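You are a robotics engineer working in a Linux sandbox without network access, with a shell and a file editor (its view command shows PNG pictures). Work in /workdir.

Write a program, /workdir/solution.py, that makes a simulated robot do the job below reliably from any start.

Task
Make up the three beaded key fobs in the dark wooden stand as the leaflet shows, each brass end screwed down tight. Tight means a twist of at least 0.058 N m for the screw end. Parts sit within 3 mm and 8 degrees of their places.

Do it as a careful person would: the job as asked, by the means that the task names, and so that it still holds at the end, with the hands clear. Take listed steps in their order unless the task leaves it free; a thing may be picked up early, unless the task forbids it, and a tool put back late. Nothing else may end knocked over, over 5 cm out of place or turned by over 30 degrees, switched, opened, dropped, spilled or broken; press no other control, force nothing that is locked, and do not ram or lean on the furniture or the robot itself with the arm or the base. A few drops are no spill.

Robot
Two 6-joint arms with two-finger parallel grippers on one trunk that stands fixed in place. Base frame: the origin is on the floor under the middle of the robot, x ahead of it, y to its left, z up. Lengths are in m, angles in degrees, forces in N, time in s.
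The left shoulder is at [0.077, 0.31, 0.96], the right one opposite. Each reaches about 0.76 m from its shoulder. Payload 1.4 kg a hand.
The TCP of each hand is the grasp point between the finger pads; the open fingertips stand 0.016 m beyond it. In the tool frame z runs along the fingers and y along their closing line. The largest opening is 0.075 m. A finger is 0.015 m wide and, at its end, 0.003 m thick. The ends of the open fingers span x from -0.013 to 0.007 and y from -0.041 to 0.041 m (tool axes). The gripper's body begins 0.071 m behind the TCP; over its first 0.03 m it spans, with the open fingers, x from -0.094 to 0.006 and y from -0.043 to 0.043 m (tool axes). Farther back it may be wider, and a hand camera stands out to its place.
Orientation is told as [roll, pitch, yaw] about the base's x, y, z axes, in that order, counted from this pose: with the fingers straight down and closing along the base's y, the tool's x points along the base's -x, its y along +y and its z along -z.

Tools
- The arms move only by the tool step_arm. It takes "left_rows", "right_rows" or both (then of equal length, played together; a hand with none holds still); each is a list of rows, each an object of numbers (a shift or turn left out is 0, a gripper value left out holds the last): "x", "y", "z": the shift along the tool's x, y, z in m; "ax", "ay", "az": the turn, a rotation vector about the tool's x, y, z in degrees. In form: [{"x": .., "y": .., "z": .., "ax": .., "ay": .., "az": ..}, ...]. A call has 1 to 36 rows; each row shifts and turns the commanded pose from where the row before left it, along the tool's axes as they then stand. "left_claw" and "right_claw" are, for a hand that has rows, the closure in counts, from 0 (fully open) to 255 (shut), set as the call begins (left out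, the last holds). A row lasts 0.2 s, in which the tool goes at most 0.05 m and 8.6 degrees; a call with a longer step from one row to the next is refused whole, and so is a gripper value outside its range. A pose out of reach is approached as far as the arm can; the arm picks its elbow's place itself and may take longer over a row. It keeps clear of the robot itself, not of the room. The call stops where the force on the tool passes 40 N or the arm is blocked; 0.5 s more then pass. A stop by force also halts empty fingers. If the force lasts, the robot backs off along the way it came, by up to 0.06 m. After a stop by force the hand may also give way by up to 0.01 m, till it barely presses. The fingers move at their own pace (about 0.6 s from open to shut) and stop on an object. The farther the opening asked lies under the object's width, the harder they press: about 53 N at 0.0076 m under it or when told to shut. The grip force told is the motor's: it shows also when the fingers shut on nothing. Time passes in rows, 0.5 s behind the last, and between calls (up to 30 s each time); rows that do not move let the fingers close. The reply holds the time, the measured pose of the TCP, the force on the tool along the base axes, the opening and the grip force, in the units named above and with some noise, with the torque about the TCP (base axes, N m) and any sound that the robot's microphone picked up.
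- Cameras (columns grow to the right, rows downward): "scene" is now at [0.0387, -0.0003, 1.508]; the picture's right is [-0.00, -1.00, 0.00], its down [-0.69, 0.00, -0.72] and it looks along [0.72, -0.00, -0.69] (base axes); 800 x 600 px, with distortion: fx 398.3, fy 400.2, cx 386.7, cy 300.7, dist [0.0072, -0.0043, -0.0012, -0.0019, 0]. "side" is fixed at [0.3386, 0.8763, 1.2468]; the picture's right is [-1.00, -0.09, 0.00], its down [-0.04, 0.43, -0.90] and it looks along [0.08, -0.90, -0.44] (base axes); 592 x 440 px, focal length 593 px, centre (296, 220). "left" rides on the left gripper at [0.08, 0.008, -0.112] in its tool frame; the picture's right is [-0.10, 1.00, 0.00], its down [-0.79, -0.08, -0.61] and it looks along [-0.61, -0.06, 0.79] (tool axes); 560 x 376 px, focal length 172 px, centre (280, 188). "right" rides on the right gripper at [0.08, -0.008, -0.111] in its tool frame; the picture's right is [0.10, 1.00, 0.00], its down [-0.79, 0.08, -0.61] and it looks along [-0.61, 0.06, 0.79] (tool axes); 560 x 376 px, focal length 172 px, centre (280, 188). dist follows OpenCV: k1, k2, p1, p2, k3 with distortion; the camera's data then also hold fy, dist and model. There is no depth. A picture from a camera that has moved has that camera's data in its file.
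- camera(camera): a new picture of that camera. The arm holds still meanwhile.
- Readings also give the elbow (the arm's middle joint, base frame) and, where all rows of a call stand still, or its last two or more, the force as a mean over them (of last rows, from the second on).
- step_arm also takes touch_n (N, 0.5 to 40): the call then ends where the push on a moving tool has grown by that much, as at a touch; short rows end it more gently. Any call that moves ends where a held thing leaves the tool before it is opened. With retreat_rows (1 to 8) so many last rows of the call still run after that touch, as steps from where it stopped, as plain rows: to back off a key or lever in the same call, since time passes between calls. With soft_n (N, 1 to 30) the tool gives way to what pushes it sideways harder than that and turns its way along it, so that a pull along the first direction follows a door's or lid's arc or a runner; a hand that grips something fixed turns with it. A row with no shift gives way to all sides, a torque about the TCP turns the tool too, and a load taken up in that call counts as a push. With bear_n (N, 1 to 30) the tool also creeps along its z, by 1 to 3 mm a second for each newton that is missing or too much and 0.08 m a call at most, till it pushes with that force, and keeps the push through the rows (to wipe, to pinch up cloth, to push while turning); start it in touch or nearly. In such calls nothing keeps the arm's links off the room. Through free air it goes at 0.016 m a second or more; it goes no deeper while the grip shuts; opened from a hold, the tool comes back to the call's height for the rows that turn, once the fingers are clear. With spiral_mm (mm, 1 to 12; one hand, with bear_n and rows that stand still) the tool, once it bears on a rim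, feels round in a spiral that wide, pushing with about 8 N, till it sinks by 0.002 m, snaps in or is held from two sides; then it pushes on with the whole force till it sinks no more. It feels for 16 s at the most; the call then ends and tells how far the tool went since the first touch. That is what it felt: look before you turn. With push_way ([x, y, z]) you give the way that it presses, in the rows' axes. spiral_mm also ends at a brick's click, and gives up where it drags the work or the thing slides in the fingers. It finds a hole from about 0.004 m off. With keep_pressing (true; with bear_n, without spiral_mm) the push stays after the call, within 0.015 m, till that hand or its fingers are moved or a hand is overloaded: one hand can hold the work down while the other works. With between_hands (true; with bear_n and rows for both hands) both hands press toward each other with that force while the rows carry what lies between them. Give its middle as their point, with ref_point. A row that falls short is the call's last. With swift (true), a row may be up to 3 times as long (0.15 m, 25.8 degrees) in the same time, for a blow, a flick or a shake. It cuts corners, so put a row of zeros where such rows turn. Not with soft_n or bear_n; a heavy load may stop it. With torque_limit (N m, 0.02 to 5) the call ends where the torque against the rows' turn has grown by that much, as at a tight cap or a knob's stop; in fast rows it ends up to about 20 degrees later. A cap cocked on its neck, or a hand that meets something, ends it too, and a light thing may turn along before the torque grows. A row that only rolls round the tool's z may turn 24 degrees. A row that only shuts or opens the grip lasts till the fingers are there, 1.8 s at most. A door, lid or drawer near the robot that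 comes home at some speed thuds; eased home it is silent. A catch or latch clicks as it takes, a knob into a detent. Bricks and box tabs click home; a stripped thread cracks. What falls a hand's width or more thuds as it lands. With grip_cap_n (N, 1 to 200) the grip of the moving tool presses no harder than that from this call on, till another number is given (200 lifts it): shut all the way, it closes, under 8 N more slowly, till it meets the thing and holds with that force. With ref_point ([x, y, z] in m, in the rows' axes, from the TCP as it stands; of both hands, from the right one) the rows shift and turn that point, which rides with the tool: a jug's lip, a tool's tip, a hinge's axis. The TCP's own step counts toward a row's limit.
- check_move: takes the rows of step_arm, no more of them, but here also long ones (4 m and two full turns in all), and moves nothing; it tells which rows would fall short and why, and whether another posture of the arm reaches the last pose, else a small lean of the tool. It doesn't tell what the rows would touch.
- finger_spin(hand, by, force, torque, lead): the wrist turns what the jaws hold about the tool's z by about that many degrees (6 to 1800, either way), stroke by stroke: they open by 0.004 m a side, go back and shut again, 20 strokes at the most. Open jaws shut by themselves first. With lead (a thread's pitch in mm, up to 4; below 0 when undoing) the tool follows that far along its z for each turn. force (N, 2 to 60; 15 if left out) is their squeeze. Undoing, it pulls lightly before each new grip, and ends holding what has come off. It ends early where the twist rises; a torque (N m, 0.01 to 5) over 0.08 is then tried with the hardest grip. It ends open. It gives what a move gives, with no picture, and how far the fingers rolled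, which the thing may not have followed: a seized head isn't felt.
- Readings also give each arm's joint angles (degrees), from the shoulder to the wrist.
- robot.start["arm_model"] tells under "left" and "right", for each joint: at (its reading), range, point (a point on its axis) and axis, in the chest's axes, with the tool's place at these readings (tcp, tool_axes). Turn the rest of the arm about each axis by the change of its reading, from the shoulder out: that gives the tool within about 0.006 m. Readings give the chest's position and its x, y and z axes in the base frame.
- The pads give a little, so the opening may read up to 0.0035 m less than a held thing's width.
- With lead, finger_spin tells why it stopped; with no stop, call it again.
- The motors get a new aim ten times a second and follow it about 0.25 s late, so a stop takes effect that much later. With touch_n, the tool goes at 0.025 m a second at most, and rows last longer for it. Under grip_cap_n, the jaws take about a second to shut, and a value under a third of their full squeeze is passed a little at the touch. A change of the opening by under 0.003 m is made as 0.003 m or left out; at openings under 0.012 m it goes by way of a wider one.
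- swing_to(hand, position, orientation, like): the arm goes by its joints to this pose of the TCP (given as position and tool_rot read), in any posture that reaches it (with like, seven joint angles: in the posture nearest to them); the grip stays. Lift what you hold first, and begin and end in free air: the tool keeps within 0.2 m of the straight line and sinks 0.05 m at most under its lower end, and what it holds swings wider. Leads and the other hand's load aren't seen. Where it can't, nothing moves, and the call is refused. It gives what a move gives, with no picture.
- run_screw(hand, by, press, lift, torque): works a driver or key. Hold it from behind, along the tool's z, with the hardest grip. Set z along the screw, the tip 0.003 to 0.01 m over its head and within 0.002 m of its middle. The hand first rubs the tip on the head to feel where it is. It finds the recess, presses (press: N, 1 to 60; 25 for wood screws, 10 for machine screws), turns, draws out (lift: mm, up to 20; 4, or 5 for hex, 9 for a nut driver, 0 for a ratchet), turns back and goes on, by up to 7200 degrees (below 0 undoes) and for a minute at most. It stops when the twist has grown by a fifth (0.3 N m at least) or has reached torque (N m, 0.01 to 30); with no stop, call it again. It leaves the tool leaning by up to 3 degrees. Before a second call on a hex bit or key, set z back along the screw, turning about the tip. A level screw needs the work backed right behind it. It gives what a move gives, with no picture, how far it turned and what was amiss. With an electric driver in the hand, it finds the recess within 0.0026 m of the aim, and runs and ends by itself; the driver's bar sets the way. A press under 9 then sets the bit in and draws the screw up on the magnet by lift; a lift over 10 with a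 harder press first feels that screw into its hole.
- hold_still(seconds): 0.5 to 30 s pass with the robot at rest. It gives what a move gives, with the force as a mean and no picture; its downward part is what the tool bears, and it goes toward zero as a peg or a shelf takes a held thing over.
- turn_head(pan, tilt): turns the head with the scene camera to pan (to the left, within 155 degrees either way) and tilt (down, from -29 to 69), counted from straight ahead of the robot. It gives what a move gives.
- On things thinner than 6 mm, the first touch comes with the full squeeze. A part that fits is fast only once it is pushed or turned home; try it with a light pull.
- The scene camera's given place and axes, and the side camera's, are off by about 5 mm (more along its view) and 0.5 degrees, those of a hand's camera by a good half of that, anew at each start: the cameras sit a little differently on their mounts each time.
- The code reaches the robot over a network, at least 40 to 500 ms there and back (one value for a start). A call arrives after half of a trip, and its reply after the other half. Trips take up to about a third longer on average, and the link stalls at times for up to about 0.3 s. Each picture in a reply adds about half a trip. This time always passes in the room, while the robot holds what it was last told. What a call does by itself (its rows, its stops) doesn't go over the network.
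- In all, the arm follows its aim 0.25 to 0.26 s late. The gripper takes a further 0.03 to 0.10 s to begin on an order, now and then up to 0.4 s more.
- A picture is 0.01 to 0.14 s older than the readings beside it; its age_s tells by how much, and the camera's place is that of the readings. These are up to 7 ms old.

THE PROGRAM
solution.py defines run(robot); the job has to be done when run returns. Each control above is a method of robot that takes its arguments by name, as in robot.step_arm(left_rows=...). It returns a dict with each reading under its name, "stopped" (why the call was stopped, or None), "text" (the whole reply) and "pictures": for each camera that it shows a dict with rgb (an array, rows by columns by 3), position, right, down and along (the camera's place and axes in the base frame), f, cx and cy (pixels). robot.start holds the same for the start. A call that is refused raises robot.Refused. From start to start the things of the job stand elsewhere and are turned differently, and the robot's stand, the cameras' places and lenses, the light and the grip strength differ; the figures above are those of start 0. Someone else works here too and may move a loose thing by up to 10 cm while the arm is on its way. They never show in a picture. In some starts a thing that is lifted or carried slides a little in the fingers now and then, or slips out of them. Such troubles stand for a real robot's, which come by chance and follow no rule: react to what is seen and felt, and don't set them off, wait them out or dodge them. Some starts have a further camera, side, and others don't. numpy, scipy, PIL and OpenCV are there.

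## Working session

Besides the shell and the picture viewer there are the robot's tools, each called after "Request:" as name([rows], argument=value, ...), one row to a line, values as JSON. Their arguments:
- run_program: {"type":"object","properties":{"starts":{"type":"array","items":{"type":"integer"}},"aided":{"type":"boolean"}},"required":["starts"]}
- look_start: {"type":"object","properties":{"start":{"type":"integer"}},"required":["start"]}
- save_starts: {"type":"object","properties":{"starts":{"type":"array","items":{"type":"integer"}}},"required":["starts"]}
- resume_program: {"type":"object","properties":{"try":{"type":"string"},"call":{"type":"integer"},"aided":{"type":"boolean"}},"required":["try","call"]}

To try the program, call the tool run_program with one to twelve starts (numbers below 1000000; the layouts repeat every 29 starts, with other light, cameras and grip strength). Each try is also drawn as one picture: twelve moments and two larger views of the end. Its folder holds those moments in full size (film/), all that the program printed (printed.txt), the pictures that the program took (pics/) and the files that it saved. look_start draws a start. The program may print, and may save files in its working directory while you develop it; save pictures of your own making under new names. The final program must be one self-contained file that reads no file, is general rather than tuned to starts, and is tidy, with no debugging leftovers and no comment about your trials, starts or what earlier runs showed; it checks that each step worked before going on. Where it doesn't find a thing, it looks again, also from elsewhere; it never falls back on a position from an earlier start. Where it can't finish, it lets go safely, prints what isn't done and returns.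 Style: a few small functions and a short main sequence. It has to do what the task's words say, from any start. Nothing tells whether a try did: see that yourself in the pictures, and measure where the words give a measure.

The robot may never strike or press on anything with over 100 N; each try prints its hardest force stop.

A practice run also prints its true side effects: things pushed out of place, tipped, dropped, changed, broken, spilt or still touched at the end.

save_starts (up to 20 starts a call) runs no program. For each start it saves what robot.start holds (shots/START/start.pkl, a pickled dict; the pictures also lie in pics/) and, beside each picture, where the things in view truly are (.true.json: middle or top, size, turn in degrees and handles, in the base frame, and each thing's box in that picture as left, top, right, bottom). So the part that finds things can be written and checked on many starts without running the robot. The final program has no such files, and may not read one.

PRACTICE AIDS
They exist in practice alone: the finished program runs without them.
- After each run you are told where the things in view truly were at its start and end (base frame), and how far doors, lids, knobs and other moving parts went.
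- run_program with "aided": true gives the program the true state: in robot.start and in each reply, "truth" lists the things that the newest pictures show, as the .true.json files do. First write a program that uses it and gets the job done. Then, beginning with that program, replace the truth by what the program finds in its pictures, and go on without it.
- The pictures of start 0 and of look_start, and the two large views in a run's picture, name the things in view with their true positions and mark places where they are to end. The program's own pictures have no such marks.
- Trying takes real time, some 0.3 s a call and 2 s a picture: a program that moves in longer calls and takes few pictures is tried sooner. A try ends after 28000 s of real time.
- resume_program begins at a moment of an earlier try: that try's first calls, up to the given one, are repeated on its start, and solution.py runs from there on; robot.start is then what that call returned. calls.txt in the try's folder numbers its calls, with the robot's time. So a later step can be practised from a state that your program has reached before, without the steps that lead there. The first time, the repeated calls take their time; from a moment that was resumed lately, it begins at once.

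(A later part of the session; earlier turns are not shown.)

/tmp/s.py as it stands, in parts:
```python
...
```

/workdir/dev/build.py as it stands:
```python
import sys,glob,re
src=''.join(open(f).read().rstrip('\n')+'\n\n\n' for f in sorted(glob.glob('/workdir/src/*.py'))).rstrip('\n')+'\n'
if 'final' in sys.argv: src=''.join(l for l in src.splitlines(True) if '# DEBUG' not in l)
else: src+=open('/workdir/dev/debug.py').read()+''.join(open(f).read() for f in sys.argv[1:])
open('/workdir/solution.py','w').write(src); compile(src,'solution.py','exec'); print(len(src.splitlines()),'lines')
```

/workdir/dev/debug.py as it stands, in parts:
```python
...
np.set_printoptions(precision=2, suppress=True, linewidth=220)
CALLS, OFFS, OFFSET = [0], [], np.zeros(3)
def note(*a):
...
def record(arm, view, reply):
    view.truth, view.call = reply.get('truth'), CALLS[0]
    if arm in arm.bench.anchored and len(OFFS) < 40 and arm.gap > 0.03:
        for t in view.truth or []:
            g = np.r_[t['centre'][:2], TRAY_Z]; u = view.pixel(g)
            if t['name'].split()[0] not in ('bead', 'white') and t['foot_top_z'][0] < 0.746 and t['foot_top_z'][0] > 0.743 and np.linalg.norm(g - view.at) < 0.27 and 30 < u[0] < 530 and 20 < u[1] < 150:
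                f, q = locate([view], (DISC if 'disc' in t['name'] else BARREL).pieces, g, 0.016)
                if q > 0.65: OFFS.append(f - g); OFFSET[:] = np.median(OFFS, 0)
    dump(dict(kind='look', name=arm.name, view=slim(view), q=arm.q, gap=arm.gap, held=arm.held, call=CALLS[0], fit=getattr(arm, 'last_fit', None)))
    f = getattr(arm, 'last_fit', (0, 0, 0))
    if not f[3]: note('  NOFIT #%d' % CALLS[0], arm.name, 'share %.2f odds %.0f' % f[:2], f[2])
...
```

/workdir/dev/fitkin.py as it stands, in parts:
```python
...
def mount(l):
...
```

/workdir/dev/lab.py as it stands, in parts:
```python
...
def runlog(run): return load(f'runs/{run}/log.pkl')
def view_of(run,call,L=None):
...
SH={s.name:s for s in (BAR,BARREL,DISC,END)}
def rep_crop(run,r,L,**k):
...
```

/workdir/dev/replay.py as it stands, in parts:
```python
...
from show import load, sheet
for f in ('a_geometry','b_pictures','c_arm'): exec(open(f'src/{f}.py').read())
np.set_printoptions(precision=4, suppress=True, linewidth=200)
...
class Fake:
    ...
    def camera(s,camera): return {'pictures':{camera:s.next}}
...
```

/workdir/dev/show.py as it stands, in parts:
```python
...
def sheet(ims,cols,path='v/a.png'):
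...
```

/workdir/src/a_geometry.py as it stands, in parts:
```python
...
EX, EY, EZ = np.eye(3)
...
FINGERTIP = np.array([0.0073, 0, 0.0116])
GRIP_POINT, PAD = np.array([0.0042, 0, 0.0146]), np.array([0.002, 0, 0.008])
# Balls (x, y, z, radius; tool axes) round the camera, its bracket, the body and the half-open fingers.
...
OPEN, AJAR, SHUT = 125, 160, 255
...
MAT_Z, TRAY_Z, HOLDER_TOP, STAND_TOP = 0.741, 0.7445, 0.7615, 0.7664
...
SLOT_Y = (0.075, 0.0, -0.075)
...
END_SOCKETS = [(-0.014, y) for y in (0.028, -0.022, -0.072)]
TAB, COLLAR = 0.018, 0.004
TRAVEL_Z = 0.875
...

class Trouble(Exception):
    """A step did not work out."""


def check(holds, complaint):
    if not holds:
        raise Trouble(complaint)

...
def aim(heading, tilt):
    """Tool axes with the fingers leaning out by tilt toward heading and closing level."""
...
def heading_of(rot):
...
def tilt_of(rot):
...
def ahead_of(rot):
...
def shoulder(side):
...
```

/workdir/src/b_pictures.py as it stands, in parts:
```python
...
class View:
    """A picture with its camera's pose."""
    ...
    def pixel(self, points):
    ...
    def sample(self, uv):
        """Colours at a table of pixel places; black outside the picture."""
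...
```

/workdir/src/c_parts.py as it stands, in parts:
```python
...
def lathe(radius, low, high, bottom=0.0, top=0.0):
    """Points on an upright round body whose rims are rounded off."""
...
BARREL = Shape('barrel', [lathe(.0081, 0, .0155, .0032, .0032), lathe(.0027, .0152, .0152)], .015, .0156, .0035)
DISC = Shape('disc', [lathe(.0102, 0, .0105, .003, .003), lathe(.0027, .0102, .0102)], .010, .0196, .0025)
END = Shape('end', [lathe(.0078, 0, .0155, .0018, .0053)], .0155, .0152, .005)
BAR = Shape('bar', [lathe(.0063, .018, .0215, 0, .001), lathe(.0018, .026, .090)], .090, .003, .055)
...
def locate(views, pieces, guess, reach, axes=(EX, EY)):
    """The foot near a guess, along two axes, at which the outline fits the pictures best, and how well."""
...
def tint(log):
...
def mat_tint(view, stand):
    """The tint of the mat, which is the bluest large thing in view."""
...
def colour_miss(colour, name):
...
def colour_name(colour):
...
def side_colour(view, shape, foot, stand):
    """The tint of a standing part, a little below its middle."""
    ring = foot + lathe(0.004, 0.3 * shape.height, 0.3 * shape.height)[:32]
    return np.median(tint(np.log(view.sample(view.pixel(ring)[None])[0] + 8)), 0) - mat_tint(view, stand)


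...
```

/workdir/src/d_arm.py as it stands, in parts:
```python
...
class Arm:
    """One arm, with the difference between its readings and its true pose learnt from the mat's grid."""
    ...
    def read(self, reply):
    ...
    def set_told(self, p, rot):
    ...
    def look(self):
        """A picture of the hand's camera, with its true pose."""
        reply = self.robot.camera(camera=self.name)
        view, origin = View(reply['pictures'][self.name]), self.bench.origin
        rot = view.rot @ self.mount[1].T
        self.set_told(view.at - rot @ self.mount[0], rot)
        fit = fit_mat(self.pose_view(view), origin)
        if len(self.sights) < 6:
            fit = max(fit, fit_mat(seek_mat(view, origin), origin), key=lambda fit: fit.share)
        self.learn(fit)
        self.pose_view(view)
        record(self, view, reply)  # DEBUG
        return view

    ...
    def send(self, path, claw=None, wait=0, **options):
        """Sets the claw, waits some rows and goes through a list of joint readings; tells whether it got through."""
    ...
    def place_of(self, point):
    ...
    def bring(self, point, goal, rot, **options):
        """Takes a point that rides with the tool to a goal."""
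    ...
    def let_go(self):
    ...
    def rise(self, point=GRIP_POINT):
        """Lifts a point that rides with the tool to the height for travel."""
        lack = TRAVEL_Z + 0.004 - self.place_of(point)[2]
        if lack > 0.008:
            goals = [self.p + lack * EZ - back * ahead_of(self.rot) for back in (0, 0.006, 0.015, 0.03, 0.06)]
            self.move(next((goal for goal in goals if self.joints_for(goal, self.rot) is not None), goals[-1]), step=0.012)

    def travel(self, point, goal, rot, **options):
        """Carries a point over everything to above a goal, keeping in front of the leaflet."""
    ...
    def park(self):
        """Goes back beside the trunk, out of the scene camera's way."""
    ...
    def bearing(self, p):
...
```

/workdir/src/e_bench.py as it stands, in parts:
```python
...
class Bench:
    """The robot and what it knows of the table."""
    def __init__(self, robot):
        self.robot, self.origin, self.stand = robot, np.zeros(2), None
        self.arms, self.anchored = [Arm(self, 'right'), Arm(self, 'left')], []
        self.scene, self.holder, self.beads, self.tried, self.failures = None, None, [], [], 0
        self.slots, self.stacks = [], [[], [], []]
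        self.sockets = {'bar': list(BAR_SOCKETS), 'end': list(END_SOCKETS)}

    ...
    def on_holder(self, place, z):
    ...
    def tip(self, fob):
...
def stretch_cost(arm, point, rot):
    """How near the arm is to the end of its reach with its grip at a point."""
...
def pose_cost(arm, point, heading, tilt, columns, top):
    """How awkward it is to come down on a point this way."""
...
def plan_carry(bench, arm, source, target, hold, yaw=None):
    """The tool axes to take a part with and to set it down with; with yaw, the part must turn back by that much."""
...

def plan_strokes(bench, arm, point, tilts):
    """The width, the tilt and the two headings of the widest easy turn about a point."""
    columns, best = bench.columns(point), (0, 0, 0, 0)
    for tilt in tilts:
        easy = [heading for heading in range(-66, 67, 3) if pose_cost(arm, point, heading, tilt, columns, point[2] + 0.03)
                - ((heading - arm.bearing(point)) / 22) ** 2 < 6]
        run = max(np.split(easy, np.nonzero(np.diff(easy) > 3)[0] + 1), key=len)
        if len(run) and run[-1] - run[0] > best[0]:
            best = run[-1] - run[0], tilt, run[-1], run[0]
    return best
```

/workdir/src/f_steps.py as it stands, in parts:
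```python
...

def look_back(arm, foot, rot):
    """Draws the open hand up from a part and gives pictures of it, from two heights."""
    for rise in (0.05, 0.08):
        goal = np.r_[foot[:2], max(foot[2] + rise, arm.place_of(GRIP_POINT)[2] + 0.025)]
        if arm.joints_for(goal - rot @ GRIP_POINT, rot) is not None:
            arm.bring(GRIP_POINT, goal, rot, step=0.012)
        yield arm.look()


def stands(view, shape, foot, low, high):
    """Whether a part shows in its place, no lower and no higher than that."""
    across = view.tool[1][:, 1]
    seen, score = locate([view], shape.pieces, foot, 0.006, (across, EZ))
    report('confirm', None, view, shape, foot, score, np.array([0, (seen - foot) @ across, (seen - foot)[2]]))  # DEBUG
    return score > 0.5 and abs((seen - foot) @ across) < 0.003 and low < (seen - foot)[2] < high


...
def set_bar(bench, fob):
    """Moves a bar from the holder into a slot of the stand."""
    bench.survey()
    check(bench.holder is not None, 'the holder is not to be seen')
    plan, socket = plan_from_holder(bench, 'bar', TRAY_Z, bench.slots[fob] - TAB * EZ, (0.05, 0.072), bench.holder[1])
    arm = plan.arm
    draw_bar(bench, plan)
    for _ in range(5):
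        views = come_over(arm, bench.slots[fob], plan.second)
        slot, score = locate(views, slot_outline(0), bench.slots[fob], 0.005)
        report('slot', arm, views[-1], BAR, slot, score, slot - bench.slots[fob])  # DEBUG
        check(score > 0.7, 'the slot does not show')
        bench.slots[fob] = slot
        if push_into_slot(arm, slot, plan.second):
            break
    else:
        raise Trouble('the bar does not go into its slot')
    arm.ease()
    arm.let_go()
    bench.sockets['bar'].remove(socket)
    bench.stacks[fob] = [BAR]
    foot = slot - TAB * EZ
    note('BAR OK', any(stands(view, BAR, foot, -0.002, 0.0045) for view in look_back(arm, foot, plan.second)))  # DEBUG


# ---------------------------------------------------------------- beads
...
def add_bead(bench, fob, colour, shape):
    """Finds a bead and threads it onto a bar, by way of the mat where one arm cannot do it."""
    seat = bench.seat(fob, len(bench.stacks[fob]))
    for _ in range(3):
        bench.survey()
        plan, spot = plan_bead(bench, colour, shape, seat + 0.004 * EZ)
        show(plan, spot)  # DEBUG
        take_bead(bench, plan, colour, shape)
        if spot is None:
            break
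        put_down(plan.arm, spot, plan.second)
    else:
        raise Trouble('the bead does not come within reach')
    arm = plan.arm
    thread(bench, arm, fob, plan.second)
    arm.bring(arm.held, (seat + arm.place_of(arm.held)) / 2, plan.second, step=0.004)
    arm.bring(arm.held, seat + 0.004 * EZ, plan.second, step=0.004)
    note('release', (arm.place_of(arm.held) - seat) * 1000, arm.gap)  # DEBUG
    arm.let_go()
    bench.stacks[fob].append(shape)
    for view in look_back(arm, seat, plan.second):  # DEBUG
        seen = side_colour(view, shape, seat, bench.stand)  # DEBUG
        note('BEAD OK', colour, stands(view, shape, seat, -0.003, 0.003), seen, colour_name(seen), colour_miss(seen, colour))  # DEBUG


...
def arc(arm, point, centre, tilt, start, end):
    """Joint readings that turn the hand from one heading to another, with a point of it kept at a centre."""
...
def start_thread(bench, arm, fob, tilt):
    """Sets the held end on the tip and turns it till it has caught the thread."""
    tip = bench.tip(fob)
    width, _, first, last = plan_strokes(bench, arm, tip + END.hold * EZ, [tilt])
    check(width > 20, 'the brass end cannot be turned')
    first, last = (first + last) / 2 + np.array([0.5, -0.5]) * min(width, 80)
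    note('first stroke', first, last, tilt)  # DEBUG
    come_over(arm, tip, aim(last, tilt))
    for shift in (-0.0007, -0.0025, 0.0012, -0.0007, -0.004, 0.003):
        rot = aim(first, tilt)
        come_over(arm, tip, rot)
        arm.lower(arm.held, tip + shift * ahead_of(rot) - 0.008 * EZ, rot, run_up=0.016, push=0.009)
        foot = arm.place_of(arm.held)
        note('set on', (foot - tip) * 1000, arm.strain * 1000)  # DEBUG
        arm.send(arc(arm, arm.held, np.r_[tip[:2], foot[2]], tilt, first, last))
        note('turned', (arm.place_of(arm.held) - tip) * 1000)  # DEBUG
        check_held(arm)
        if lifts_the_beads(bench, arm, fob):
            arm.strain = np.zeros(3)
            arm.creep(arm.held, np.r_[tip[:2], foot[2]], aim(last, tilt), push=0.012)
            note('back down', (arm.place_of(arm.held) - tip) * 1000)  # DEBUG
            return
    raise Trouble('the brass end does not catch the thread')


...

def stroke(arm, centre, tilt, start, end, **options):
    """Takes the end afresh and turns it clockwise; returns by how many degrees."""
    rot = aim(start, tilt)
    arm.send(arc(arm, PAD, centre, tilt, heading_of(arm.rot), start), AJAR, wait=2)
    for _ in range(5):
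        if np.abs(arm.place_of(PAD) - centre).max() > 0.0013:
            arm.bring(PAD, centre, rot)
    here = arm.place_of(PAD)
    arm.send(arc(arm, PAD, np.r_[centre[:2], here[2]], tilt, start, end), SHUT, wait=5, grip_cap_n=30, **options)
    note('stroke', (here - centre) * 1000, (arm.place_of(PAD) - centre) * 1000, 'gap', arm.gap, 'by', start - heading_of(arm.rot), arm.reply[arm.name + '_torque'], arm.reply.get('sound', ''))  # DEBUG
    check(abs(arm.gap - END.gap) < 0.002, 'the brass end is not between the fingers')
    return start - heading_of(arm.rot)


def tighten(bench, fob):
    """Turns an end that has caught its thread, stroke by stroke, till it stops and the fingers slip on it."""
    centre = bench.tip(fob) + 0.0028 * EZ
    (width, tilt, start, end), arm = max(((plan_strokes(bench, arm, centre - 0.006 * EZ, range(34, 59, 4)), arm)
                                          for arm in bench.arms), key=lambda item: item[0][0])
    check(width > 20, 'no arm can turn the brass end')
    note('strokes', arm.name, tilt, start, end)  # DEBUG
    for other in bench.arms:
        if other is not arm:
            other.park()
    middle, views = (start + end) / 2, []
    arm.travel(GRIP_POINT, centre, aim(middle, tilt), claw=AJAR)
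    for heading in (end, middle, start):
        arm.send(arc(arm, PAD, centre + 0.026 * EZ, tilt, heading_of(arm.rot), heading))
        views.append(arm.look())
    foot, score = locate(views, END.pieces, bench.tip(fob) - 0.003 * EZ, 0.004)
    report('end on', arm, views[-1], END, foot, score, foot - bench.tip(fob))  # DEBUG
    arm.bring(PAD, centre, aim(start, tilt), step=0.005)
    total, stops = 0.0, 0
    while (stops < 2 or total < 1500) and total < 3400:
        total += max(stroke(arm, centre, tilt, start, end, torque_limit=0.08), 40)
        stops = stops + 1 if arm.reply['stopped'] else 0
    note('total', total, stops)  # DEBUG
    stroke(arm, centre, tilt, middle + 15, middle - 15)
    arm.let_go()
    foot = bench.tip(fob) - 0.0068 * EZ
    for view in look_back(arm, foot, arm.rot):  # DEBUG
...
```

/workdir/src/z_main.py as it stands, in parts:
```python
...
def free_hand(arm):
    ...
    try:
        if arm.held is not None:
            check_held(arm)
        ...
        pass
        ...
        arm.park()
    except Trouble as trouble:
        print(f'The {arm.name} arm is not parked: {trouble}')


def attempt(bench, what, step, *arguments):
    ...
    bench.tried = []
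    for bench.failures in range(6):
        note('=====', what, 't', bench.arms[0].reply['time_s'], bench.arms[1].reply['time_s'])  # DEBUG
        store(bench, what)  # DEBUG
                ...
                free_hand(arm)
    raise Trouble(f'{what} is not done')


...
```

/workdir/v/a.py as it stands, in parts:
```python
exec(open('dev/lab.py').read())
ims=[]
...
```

```bash
cd /workdir && cat > /tmp/s4.py <<'E'
exec(open('dev/lab.py').read())
FOBS = ([('black', DISC), ('orange', BARREL), ('white', DISC), ('orange', BARREL), ('black', DISC)],
        [('blue', BARREL), ('white', BARREL), ('red', BARREL), ('blue', BARREL)],
        [('green', BARREL), ('yellow', BARREL), ('brown', BARREL), ('green', BARREL)])
rows=[]; ims=[]
for run in sorted(glob.glob('runs/022_*')):
    run=run[5:]; L=runlog(run); what=''
    for r in L:
        if r['kind']=='store': what=r['what']; stand=r['bench']['stand']
        if r['kind']=='report' and r['what']=='confirm' and what.startswith('bead'):
            lev,fob=int(what.split()[1])-1,int(what.split()[-1])-1; col,sh=FOBS[fob][lev]
            v=view_of(run,r['call'],L); c=side_colour(v,sh,r['foot'],stand)+[0,0,.25]
            rows.append((1,col,r['score'],r['extra'][1]*1000,r['extra'][2]*1000,colour_miss(c,col),colour_name(c)==col))
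            if not(r['score']>.5 and abs(r['extra'][1])<.003 and abs(r['extra'][2])<.003): ims.append(rep_crop(run,r,L,w=40,h=40,k=3)); print(run,what,rows[-1])
            if lev+1<len(FOBS[fob]):
                foot=r['foot']+sh.height*EZ; col,sh=FOBS[fob][lev+1]; ac=v.tool[1][:,1]
                seen,score=locate([v],sh.pieces,foot,0.006,(ac,EZ)); c=side_colour(v,sh,foot,stand)+[0,0,.25]
                rows.append((0,col,score,(seen-foot)@ac*1000,(seen-foot)[2]*1000,colour_miss(c,col),colour_name(c)==col))
for real in (1,0):
    for col in sorted({r[1] for r in rows}):
        R=np.array([r[2:] for r in rows if r[0]==real and r[1]==col],float)
        if len(R): print(real,col,len(R),'score %.2f %.2f'%(R[:,0].min(),R[:,0].max()),'stands %.2f'%np.mean((R[:,0]>.5)&(abs(R[:,1])<3)&(abs(R[:,2])<3)),'miss %.1f %.1f'%(R[:,3].min(),R[:,3].max()),'named %.2f'%R[:,4].mean())
sheet(ims,4)
E
OMP_NUM_THREADS=1 python3 /tmp/s4.py; grep -h -B3 "TROUBLE bead" runs/022_start{4,6}/notes.txt | cut -c1-120
```

```text
022_start6 bead 1 of fob 3 (1, 'green', np.float32(0.61683965), np.float64(-0.9131871020354883), np.float64(-3.7032076734681008), np.float64(3.6231041483906816), True)
022_start6 bead 2 of fob 2 (1, 'white', np.float32(0.7836928), np.float64(0.4115388410669728), np.float64(5.800795782142543), np.float64(0.3053243046867347), True)
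022_start8 bead 1 of fob 3 (1, 'green', np.float32(0.5776771), np.float64(-0.9024569144618501), np.float64(-3.100713297746971), np.float64(3.4843478867487816), True)
1 black 30 score 0.56 0.85 stands 1.00 miss 0.4 2.8 named 1.00
1 blue 30 score 0.63 0.79 stands 1.00 miss 1.2 4.2 named 1.00
1 brown 14 score 0.64 0.86 stands 1.00 miss 1.2 2.3 named 1.00
1 green 30 score 0.57 0.79 stands 0.93 miss 2.0 4.4 named 1.00
1 orange 30 score 0.67 0.84 stands 1.00 miss 3.1 6.6 named 1.00
1 red 14 score 0.78 0.84 stands 1.00 miss 4.0 6.5 named 1.00
1 white 28 score 0.58 0.82 stands 0.96 miss 0.2 1.2 named 1.00
1 yellow 14 score 0.64 0.75 stands 1.00 miss 5.2 7.0 named 1.00
0 black 14 score 0.49 0.63 stands 0.07 miss 4.1 9.3 named 0.00
0 blue 14 score 0.50 0.64 stands 0.00 miss 6.5 10.0 named 0.00
0 brown 14 score 0.45 0.62 stands 0.00 miss 1.8 5.5 named 0.14
0 green 14 score 0.42 0.66 stands 0.07 miss 4.9 5.9 named 0.00
0 orange 30 score 0.45 0.61 stands 0.03 miss 6.7 8.2 named 0.00
0 red 14 score 0.44 0.73 stands 0.07 miss 6.6 8.4 named 0.00
0 white 32 score 0.44 0.57 stands 0.03 miss 0.3 10.4 named 0.06
0 yellow 16 score 0.46 0.58 stands 0.00 miss 3.0 4.4 named 0.00
plan left cost 1.4 [565.5 187.5 744.5] headings -12 -30 tilt 46 hold 0.0035 
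  sight #326 barrel score 0.63 [ 0.6 -0.3  0. ] truth white [ 0.4 -0.2  0.1] tilt 0
  sight #328 barrel score 0.26 [ 0.7 -0.3  0. ] truth red [47.4 -6.2  0.1] tilt 0
TROUBLE bead 2 of fob 2 no barrel is where it was seen
--
plan right cost 0.0 [417.5  37.5 741.5] headings 42 18 tilt 31 hold 0.0035 
  sight #541 barrel score 0.75 [6.2 0.4 0. ] truth brown [0.2 0.3 1.1] tilt 0
  sight #543 barrel score 0.25 [6.2 0.5 0. ] truth brown [-48.8 -55.6   1.1] tilt 0
TROUBLE bead 3 of fob 3 no barrel is where it was seen
```

View /workdir/v/a.png

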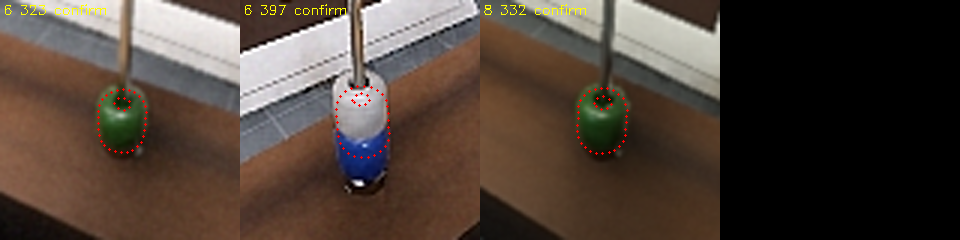

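```bash
cd /workdir && grep -B12 -A4 "NOFIT #397" runs/022_start6/notes.txt | cut -c1-260; sed -n 392,400p runs/022_start6/calls.txt | tr '\n' ';'; python3 - <<'E'
exec(open('dev/lab.py').read())
L=runlog('022_start6')
for l in L:
    if l['kind']=='look' and l['call'] in (397,399): print(l['call'],l['fit'],[(t['name'],t['foot_top_z']) for t in l['view']['truth'] if t['centre'][2]>0.77], l['view']['tool'][0])
E
ls runs/022_start6/pics | head -5; cat runs/022_start6/pics/$(ls runs/022_start6/pics | grep json | sed -n 60p) | head -c 600
```

```text
plan left cost 0.9 [537.5 222.  744.5] headings -12 -30 tilt 43 hold 0.0035 
  sight #368 barrel score 0.56 [3.2 1.1 0. ] truth white [0.2 0.4 0.1] tilt 0
  sight #370 barrel score 0.78 [3.1 1.1 0. ] truth white [0.1 0.4 0.1] tilt 0
colour white barrel [ 0.05 -0.06  0.12] white 0.6875819
   trace (-0.3 0.2 8.1|-0 -0 -0) (0.4 0.9 4.9|-1 -1 0) (-0.9 1.0 1.9|0 -2 1) (-1.4 0.4 -1.0|1 -2 1)
held [ 7.13 -0.   17.65] aside -0.3883 gap 0.0156
  in hand #381 barrel score 0.78 [0.  0.2 1.6] truth white [-0.8  0.7 -0.9] tilt 0
  in hand #383 barrel score 0.79 [ 0.  -0.4  0.1] truth white [-1.7  0.7  0.9] tilt 0
   trace (-0.6 1.1 6.6|1 -1 5) (0.0 0.8 7.4|0 -1 1) (1.0 -0.3 7.8|-0 -1 -2) (0.5 -0.2 4.3|-1 -1 -1) (1.2 -0.5 3.6|-2 -1 -2) (0.1 0.3 0.9|-1 -1 -2)
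release [0.16 0.37 3.73] 0.0156
  confirm #395 barrel score 0.61 [0.  0.2 1.4] truth white [ 0.   0.3 -1. ] tilt 0
BEAD OK white True [ 0.05 -0.04  0.24] white 0.7713
  NOFIT #397 left share 0.52 odds 88 [ 1.08  0.38 -0.44  0.61 -0.4   2.18]
  confirm #397 barrel score 0.78 [0.  0.4 5.8] truth white [ 0.   0.3 -1. ] tilt 0
BEAD OK white False [ 0.04 -0.04  0.19] white 0.9149
===== bead 2 of fob 3 t 419.1 457.8
call 397 offset [ 4.5 -2.3  0. ] 31
392 453.0 s step_arm;393 454.5 s step_arm;394 455.9 s step_arm;395 456.2 s camera;396 457.8 s step_arm;397 457.9 s camera;398 458.9 s step_arm;399 463.6 s step_arm;400 464.7 s turn_head;397 (np.float64(0.5209575172089281), np.float64(87.56476475050702), array([ 1.0792,  0.3816, -0.4395,  0.609 , -0.4048,  2.1835]), False) [('bead bar', [0.748, 0.838]), ('bead bar', [0.748, 0.838]), ('bead bar', [0.748, 0.838]), ('orange barrel bead', [0.781, 0.796]), ('black disc bead', [0.771, 0.781]), ('white barrel bead', [0.786, 0.801]), ('blue barrel bead', [0.771, 0.786]), ('green barrel bead', [0.771, 0.786])] [ 0.5999 -0.0382  0.882 ]
000_left.json
000_left.png
000_right.json
000_right.png
000_scene.json
{"position": [0.4757, 0.0957, 0.9134], "right": [0.4756, 0.8793, 0.0269], "down": [0.1681, -0.1208, 0.9783], "along": [0.8634, -0.4608, -0.2053], "f": 172.5, "cx": 280.0, "cy": 188.0, "age_s": 0.104}
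```

```bash
cd /workdir && grep -h "confirm.*bar score" runs/02[012]_*/notes.txt | sed 's/[][]/ /g' | awk '{print $5,$7,$8}' | python3 -c "
import sys,numpy as np
a=np.loadtxt(sys.stdin); print(len(a),a.min(0),a.max(0))"; grep -h "confirm.*end score" runs/02[12]_*/notes.txt | sed 's/[][]/ /g' | awk '{print $5,$7,$8}' | python3 -c "
import sys,numpy as np
a=np.loadtxt(sys.stdin); print(len(a),a.min(0),a.max(0))"; grep -h "end on" runs/022_*/notes.txt | cut -c1-60 | head -30 | tr '\n' ';'; echo; grep -h "pull\|^set on\|^blocked\|^back down" runs/022_*/notes.txt | cut -c1-58 | tr '\n' ';' | cut -c1-3800
```

```text
61 [ 0.67 -0.8   0.4 ] [0.8 0.9 3. ]
35 [ 0.7 -1.2 -2.1] [0.88 0.8  0.7 ]
  end on #739 end score 0.80 [ 0.3  1.4 -3. ] ;  end on #1138 end score 0.82 [-0.3  0.1 -3. ] ;  end on #1286 end score 0.81 [-0.8  0.  -3. ] ;  end on #1463 end score 0.79 [-0.1  0.1 -3. ] ;  end on #696 end score 0.79 [-0.4  0.9 -3. ] ;  end on #819 end score 0.83 [-0.3 -0.5 -3. ] ;  end on #942 end score 0.71 [-1.  -1.7 -3. ] ;  end on #749 end score 0.72 [-0.7  0.3 -3. ] ;  end on #890 end score 0.87 [-0.3  0.6 -3. ] ;  end on #1061 end score 0.69 [-1.1 -1.1 -3. ] ;  end on #742 end score 0.82 [-0.8  0.8 -3. ] ;  end on #900 end score 0.83 [-0.5 -0.4 -3. ] ;  end on #1043 end score 0.79 [-0.2 -0.3 -3. ] ;  end on #772 end score 0.72 [ 0.2  0.2 -3. ] ;  end on #864 end score 0.48 [-3.7 -1.8 -3. ] ;  end on #937 end score 0.56 [ 1.6 -2.3 -3. ] ;  end on #967 end score 0.51 [-4.8 -1.2 -3. ] ;  end on #988 end score 0.51 [ 0.3 -0.5 -3. ] ;  end on #1007 end score 0.50 [ 0.8 -0.4 -3. ] ;  end on #753 end score 0.82 [-1.  -0.7 -3. ] ;  end on #882 end score 0.81 [-0.8 -0.7 -3. ] ;  end on #1003 end score 0.71 [-0.4 -0.1 -3. ] ;
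set on [-0.09  0.59 -4.7 ] [-1.63 -0.18 -9.23];  pull #724 disc score 0.72 [6.1 0.  8.5] truth black [-0.;back down [ 0.06 -0.08 -4.05];blocked at [ 3.4  -0.26  1.34];blocked at [ 0.92  0.28 -4.03];set on [ 0.79  0.39 -5.  ] [ -1.53  -2.71 -10.48];  pull #1127 disc score 0.76 [7.3 0.  7.3] truth black [ 0;back down [ 0.1  -0.58 -3.8 ];set on [-0.15 -0.88  0.71] [ 0.58  1.72 -9.84];  pull #1277 barrel score 0.76 [5.8 0.  6.9] truth blue [ ;back down [-0.93  0.29  1.74];set on [ 0.42  1.34 -3.43] [ -4.85  -3.62 -10.34];  pull #1448 barrel score 0.73 [11.3  0.  10.7] truth brow;back down [ 0.45  1.03 -2.96];set on [ 0.   -0.58 -5.92] [ -1.08   0.85 -11.3 ];  pull #683 disc score 0.71 [8.6 0.  8.7] truth orange [1.;back down [-1.32  0.25 -5.84];set on [ 1.55  0.74 -4.75] [ -4.    -4.78 -10.68];  pull #807 barrel score 0.77 [5.4 0.  6.3] truth blue [ 0;back down [-0.59 -1.07 -3.72];set on [ 2.04  1.11 -4.46] [-5.93 -4.88 -9.92];  pull #930 barrel score 0.71 [5.3 0.  3. ] truth green [ ;back down [-0.95 -1.21 -3.86];set on [ 0.69 -0.3  -3.81] [ -3.17  -1.93 -11.44];  pull #737 disc score 0.74 [7.9 0.  8.2] truth orange [ 0;back down [ 1.22 -1.15 -3.65];set on [ 0.18  0.27 -3.89] [ -2.7   -1.5  -10.18];  pull #879 barrel score 0.79 [5.6 0.  6.1] truth blue [-0;back down [ 1.07 -1.13 -3.79];set on [-0.13  0.37 -4.11] [  0.55  -4.16 -11.53];  pull #1050 barrel score 0.74 [6.2 0.  7.2] truth green [;back down [ 1.42 -1.37 -3.7 ];set on [ 0.69  0.21 -4.45] [-6.7  -3.94 -9.64];  pull #727 disc score 0.82 [11.1  0.  10.3] truth orange ;back down [-0.01 -0.26 -5.63];set on [ 2.24  0.46 -1.18] [ -5.82  -1.16 -10.49];  pull #889 barrel score 0.76 [10.4  0.   9. ] truth red [;back down [-0.77 -0.32 -0.5 ];set on [ 0.14  0.55 -5.97] [ -1.17  -3.85 -10.55];  pull #1031 barrel score 0.77 [6.7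 0.  4.9] truth green [;back down [ 1.69 -0.81 -4.92];set on [ 0.88 -0.19 -4.37] [-4.21 -0.99 -9.03];  pull #761 disc score 0.86 [6.7 0.  6. ] truth black [ 1.;back down [ 0.33 -1.06 -3.65];set on [ 0.69  1.32 -4.23] [-1.29 -5.82 -9.59];  pull #742 disc score 0.72 [6.9 0.  6.9] truth black [ 0.;back down [-0.7  -1.36 -3.21];set on [ 1.42  1.07 -3.71] [ -2.88  -3.45 -10.45];  pull #871 barrel score 0.77 [7.9 0.  7.4] truth red [0.4;back down [ 0.45 -0.97 -2.87];set on [ 2.19  1.16 -4.29] [ -3.71  -4.68 -10.9 ];  pull #991 barrel score 0.73 [6.6 0.  6.9] truth brown [-;back down [ 0.87 -1.52 -4.04];
```

```bash
cd /workdir && python3 - <<'E'
import re
def sub(f,a,b,n=1):
    s=open(f).read(); assert s.count(a)>=1,(f,a); open(f,'w').write(s.replace(a,b) if n==0 else s.replace(a,b,n))
A,C,D,E_,F,Z=['src/%s.py'%n for n in('a_geometry','c_parts','d_arm','e_bench','f_steps','z_main')]
sub(A,"np.array([0.002, 0, 0.008])","np.array([0.003, 0, 0.0125])")
sub(C,'''    """The tint of a standing part, a little below its middle."""
    ring = foot + lathe(0.004, 0.3 * shape.height, 0.3 * shape.height)[:32]
    return np.median(tint(np.log(view.sample(view.pixel(ring)[None])[0] + 8)), 0) - mat_tint(view, stand)''',
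'''    """The tint of a standing part a little below its middle, brightened for the shade there."""
    ring = foot + lathe(0.004, 0.3 * shape.height, 0.3 * shape.height)[:32]
    return np.median(tint(np.log(view.sample(view.pixel(ring)[None])[0] + 8)), 0) - mat_tint(view, stand) + (0, 0, 0.25)''')
sub(D,'''        """A picture of the hand's camera, with its true pose."""
        reply = self.robot.camera(camera=self.name)
        view, origin = View(reply['pictures'][self.name]), self.bench.origin
        rot = view.rot @ self.mount[1].T
        self.set_told(view.at - rot @ self.mount[0], rot)
''','''        """A picture of the hand's camera, taken once the arm is at rest, with its true pose."""
        for _ in range(4):
            reply, before, origin = self.robot.camera(camera=self.name), self.told[0], self.bench.origin
            view = View(reply['pictures'][self.name])
            rot = view.rot @ self.mount[1].T
            self.set_told(view.at - rot @ self.mount[0], rot)
            MOVED.append((CALLS[0], np.linalg.norm(self.told[0] - before), reply['pictures'][self.name]['age_s']))  # DEBUG
            if np.linalg.norm(self.told[0] - before) < 0.0005:
                break
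''')
sub(D,'''            goals = [self.p + lack * EZ - back * ahead_of(self.rot) for back in (0, 0.006, 0.015, 0.03, 0.06)]
''','''            inward = (shoulder(self.side) - self.p) * [1, 1, 0]
            goals = [self.p + lack * EZ + share * inward for share in (0, 0.01, 0.025, 0.05, 0.1)]
''')
sub(E_,'''def plan_strokes(bench, arm, point, tilts):
    """The width, the tilt and the two headings of the widest easy turn about a point."""
    columns, best = bench.columns(point), (0, 0, 0, 0)
    for tilt in tilts:
        easy = [heading for heading in range(-66, 67, 3) if pose_cost(arm, point, heading, tilt, columns, point[2] + 0.03)
                - ((heading - arm.bearing(point)) / 22) ** 2 < 6]
''','''def plan_strokes(bench, arm, point, tilts, stretch):
    """The width, the tilt and the two headings of the widest easy turn about a point."""
    columns, best = bench.columns(point), (0, 0, 0, 0)
    for tilt in tilts:
        easy = [heading for heading in range(-66, 67, 3) if abs(heading - arm.bearing(point)) < 48
                and stretch_cost(arm, point, aim(heading, tilt)) <= stretch
                and pose_cost(arm, point, heading, tilt, columns, point[2] + 0.03) < 11]
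''')
sub(E_,"self.slots, self.stacks = [], [[], [], []]","self.slots, self.stacks, self.screwed = [], [[], [], []], [0.0, 0.0, 0.0]")
s=open('dev/debug.py').read()
s=s.replace("CALLS, OFFS,","MOVED = []\nCALLS, OFFS,").replace("fit=getattr(arm, 'last_fit', None)))","fit=getattr(arm, 'last_fit', None), moved=list(MOVED))); MOVED.clear()")
open('dev/debug.py','w').write(s)
open('dev/lab.py','a').write('''
def restore(st):
    b=Bench.__new__(Bench); b.__dict__.update(st['bench']); b.beads=[]; b.stacks=[[SH[n] for n in s] for s in st['stacks']]; b.arms=[]
    for d in st['arms']:
        a=Arm.__new__(Arm); a.__dict__.update(d); a.bench=b; b.arms.append(a)
    return b
''')
E
cat > /tmp/s5.py <<'E'
exec(open('dev/lab.py').read())
b=restore([l for l in runlog('022_start11') if l['kind']=='store' and l['what']=='brass end 1'][0]); b.holder=(np.array([0.45,0.0]),0)
for x in (0.5,0.55,0.6,0.65,0.665):
  for sy in (0.01,-0.04,-0.09):
    b.stand=np.array([x,sy]); b.slots=[np.r_[b.stand+(0,y),STAND_TOP] for y in SLOT_Y]; b.holder=(np.array([x-0.13,sy]),0); s=''
    for fob in range(3):
        t=max(((plan_strokes(b,a,b.tip(fob)-0.003*EZ,range(34,59,4),0),a.name[0]) for a in b.arms))
        plan=min((plan_carry(b,a,b.on_holder(END_SOCKETS[fob],HOLDER_TOP),b.tip(fob),END.hold) for a in b.arms),key=lambda p:p.cost)
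        s+=' | %s %d t%d (%d %d) first: t%d %d %d'%(t[1],*t[0],tilt_of(plan.second)+.1,*[plan_strokes(b,plan.arm,b.tip(fob)+END.hold*EZ,[tilt_of(plan.second)],k)[0] for k in (0.5,2)])
    print(x,sy,s)
E
OMP_NUM_THREADS=1 python3 /tmp/s5.py; grep -h "^first stroke" runs/022_*/notes.txt | tr '\n' ';'
```

```text
0.5 0.01  | l 87 t34 (21 -66) first: t31 87 87 | r 78 t34 (66 -12) first: t31 78 78 | r 84 t34 (66 -18) first: t31 66 69
0.5 -0.04  | l 81 t34 (15 -66) first: t31 81 81 | r 81 t34 (66 -15) first: t31 81 81 | r 90 t34 (66 -24) first: t37 51 57
0.5 -0.09  | r 81 t34 (66 -15) first: t31 78 78 | r 87 t34 (66 -21) first: t31 87 87 | r 93 t34 (63 -30) first: t31 93 93
0.55 0.01  | l 90 t34 (24 -66) first: t31 90 90 | r 81 t38 (66 -15) first: t31 78 81 | r 87 t34 (66 -21) first: t40 63 69
0.55 -0.04  | l 84 t34 (18 -66) first: t31 84 84 | r 84 t34 (66 -18) first: t31 84 84 | r 93 t34 (66 -27) first: t31 93 93
0.55 -0.09  | l 81 t42 (15 -66) first: t31 81 81 | r 90 t34 (66 -24) first: t31 90 90 | r 93 t34 (63 -30) first: t31 93 93
0.6 0.01  | l 90 t42 (24 -66) first: t34 81 90 | r 84 t54 (66 -18) first: t40 66 72 | r 90 t42 (66 -24) first: t34 84 90
0.6 -0.04  | l 87 t50 (21 -66) first: t37 66 78 | r 87 t46 (66 -21) first: t34 66 78 | r 93 t34 (66 -27) first: t31 93 93
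0.6 -0.09  | r 84 t46 (66 -18) first: t37 69 75 | r 90 t38 (66 -24) first: t31 87 90 | r 93 t34 (60 -33) first: t31 93 93
0.65 0.01  | l 93 t58 (27 -66) first: t40 42 57 | r 75 t58 (66 -9) first: t46 30 48 | r 90 t54 (66 -24) first: t40 48 63
0.65 -0.04  | l 84 t58 (18 -66) first: t46 51 63 | r 87 t58 (66 -21) first: t43 51 63 | r 93 t50 (63 -30) first: t37 60 72
0.65 -0.09  | r 81 t58 (66 -15) first: t46 54 66 | r 93 t54 (66 -27) first: t40 63 72 | r 93 t46 (60 -33) first: t34 63 75
0.665 0.01  | l 87 t58 (24 -63) first: t43 39 54 | r 63 t58 (60 -3) first: t49 27 45 | r 90 t58 (66 -24) first: t43 45 57
0.665 -0.04  | l 72 t58 (12 -60) first: t49 48 60 | r 84 t58 (66 -18) first: t46 48 60 | r 93 t54 (63 -30) first: t40 54 66
0.665 -0.09  | r 72 t58 (63 -9) first: t49 51 60 | r 93 t58 (66 -27) first: t43 60 69 | r 93 t50 (60 -33) first: t37 57 69
first stroke 17.5 -62.5 31.0;first stroke 9.0 -48.0 43.0;first stroke 0.0 -51.0 49.0;first stroke 51.0 -6.0 43.0;first stroke 25.0 -55.0 34.0;first stroke 41.5 -38.5 31.0;first stroke 40.0 -40.0 31.0;first stroke 17.5 -62.5 34.0;first stroke 6.0 -63.0 40.0;first stroke 62.5 -17.5 37.0;first stroke 9.0 -60.0 37.0;first stroke 63.0 -12.0 37.0;first stroke 58.0 -22.0 31.0;first stroke 14.5 -65.5 37.0;first stroke 65.5 -14.5 34.0;first stroke 53.5 -26.5 31.0;first stroke 41.5 -38.5 31.0;
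```

```bash
cd /workdir && python3 - <<'E'
def sub(f,a,b,n=1):
    s=open(f).read(); assert s.count(a)>=1,(f,a); open(f,'w').write(s.replace(a,b) if n==0 else s.replace(a,b,n))
def between(f,a,b,new):
    s=open(f).read(); i=s.index(a); j=s.index(b,i) if b else len(s); open(f,'w').write(s[:i]+new+s[j:])
A,C,D,E_,F,Z=['src/%s.py'%n for n in('a_geometry','c_parts','d_arm','e_bench','f_steps','z_main')]
between(F,'def look_back','def stands','''def look_back(arm, foot):
    """Draws the open hand up from a part and gives pictures of it, one by one, from several places."""
    heading, tilt = heading_of(arm.rot), tilt_of(arm.rot)
    for rise, swing in ((0.05, 0), (0.08, 0), (0.08, 20), (0.08, -20)):
        goal, rot = np.r_[foot[:2], max(foot[2] + rise, arm.place_of(GRIP_POINT)[2] + 0.025 * (not swing))], aim(heading + swing, tilt)
        if swing:
            arm.rise()
            goal[2] = max(goal[2], TRAVEL_Z)
        if stretch_cost(arm, goal, rot) < np.inf:
            arm.bring(GRIP_POINT, goal, rot, step=0.012)
        yield arm.look()


''')
between(F,"    foot = slot - TAB * EZ\n    note('BAR OK'",'\n\n# ---','''    foot = slot - TAB * EZ
    if not any(stands(view, BAR, foot, -0.002, 0.0045) for view in look_back(arm, foot)):
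        raise Unfinished(f'bar {fob + 1} does not stand right in its slot')
''')
between(F,"    bench.stacks[fob].append(shape)\n",'\n\n# ---','''    check(any(colour_name(side_colour(view, shape, seat, bench.stand)) == colour for view in look_back(arm, seat)),
          'the bead does not show on its bar')
    bench.stacks[fob].append(shape)
''')
sub(F,"tip + END.hold * EZ, [tilt])","tip + END.hold * EZ, [tilt], stretch=2)")
between(F,'def stroke(',None,'''def stroke(arm, centre, tilt, start, end, **options):
    """Takes the end afresh and turns it clockwise; returns by how many degrees."""
    arm.send(arc(arm, PAD, centre, tilt, heading_of(arm.rot), start), AJAR, wait=2)
    for _ in range(5):
        if np.abs(arm.place_of(PAD) - centre).max() > 0.0013:
            arm.bring(PAD, centre, aim(start, tilt))
    here = arm.place_of(PAD)
    arm.send(arc(arm, PAD, np.r_[centre[:2], here[2]], tilt, start, end), SHUT, wait=5, grip_cap_n=30, **options)
    note('stroke', (here - centre) * 1000, (arm.place_of(PAD) - centre) * 1000, 'gap', arm.gap, 'by', start - heading_of(arm.rot), arm.reply[arm.name + '_torque'], arm.reply.get('sound', ''))  # DEBUG
    return start - heading_of(arm.rot)


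def screw_down(bench, arm, fob, tilt, start, end):
    """Turns an end till the twist has stopped two strokes in a row, then on till the fingers slip on it."""
    stops, misses, middle = 0, [], (start + end) / 2
    while stops < 3:
        centre = bench.tip(fob) + (0.0025 * max(1 - bench.screwed[fob] / 2000, 0) + 0.0012 * sum(misses) - 0.0005) * EZ
        if stops < 2:
            turned = stroke(arm, centre, tilt, start, end, torque_limit=0.08)
        else:
            turned = stroke(arm, centre, tilt, middle + 15, middle - 15)
        if abs(arm.gap - END.gap) > 0.002:
            misses.append(np.sign(arm.gap - END.gap))
            check(len(misses) < 5, 'the fingers keep missing the brass end')
            continue
        bench.screwed[fob] += max(turned, 40)
        stops = stops + 1 if stops == 2 or arm.reply['stopped'] and bench.screwed[fob] > 1500 else 0
        if bench.screwed[fob] > 4500:
            raise Unfinished(f'brass end {fob + 1} turns without getting tight')
    note('total', bench.screwed[fob], misses)  # DEBUG


def tighten(bench, fob):
    """Screws down an end that has caught its thread, with the arm that can turn it best."""
    tip = bench.tip(fob)
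    (width, tilt, start, end), arm = max(((plan_strokes(bench, arm, tip - 0.003 * EZ, range(34, 59, 4), stretch=0), arm)
                                          for arm in bench.arms), key=lambda item: item[0][0])
    check(width > 20, 'no arm can turn the brass end')
    note('strokes', arm.name, tilt, start, end)  # DEBUG
    for other in bench.arms:
        if other is not arm:
            other.park()
    arm.travel(GRIP_POINT, tip, aim((start + end) / 2, tilt), claw=AJAR)
    seen = []
    for heading in (end, start):
        arm.send(arc(arm, PAD, tip + 0.026 * EZ, tilt, heading_of(arm.rot), heading))
        seen.append(stands(arm.look(), END, tip - 0.0045 * EZ, -0.005, 0.006))
    check(any(seen), 'the brass end does not show on its bar')
    arm.bring(PAD, tip + 0.002 * EZ, aim(start, tilt), step=0.005)
    screw_down(bench, arm, fob, tilt, start, end)
    arm.let_go()
    foot = tip - 0.0068 * EZ
    check(any(stands(view, END, foot, -0.003, 0.002) for view in look_back(arm, foot)), 'the brass end is not down')
''')
sub(A,'''class Trouble(Exception):
    """A step did not work out."""
''','''class Trouble(Exception):
    """A step did not work out and may be tried again."""


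class Unfinished(Exception):
    """The job cannot go on."""
''')
sub(Z,'''    for bench.failures in range(6):
''','''    for failures in range(6):
        bench.failures = failures
''')
sub(Z,"raise Trouble(f'{what} is not done')","raise Unfinished(f'{what} is not done')")
sub(Z,"    except Trouble as trouble:\n        print('The fobs are not finished:', trouble)","    except Unfinished as reason:\n        print('The fobs are not finished:', reason)")
E
python3 dev/build.py
```

```text
1287 lines
```

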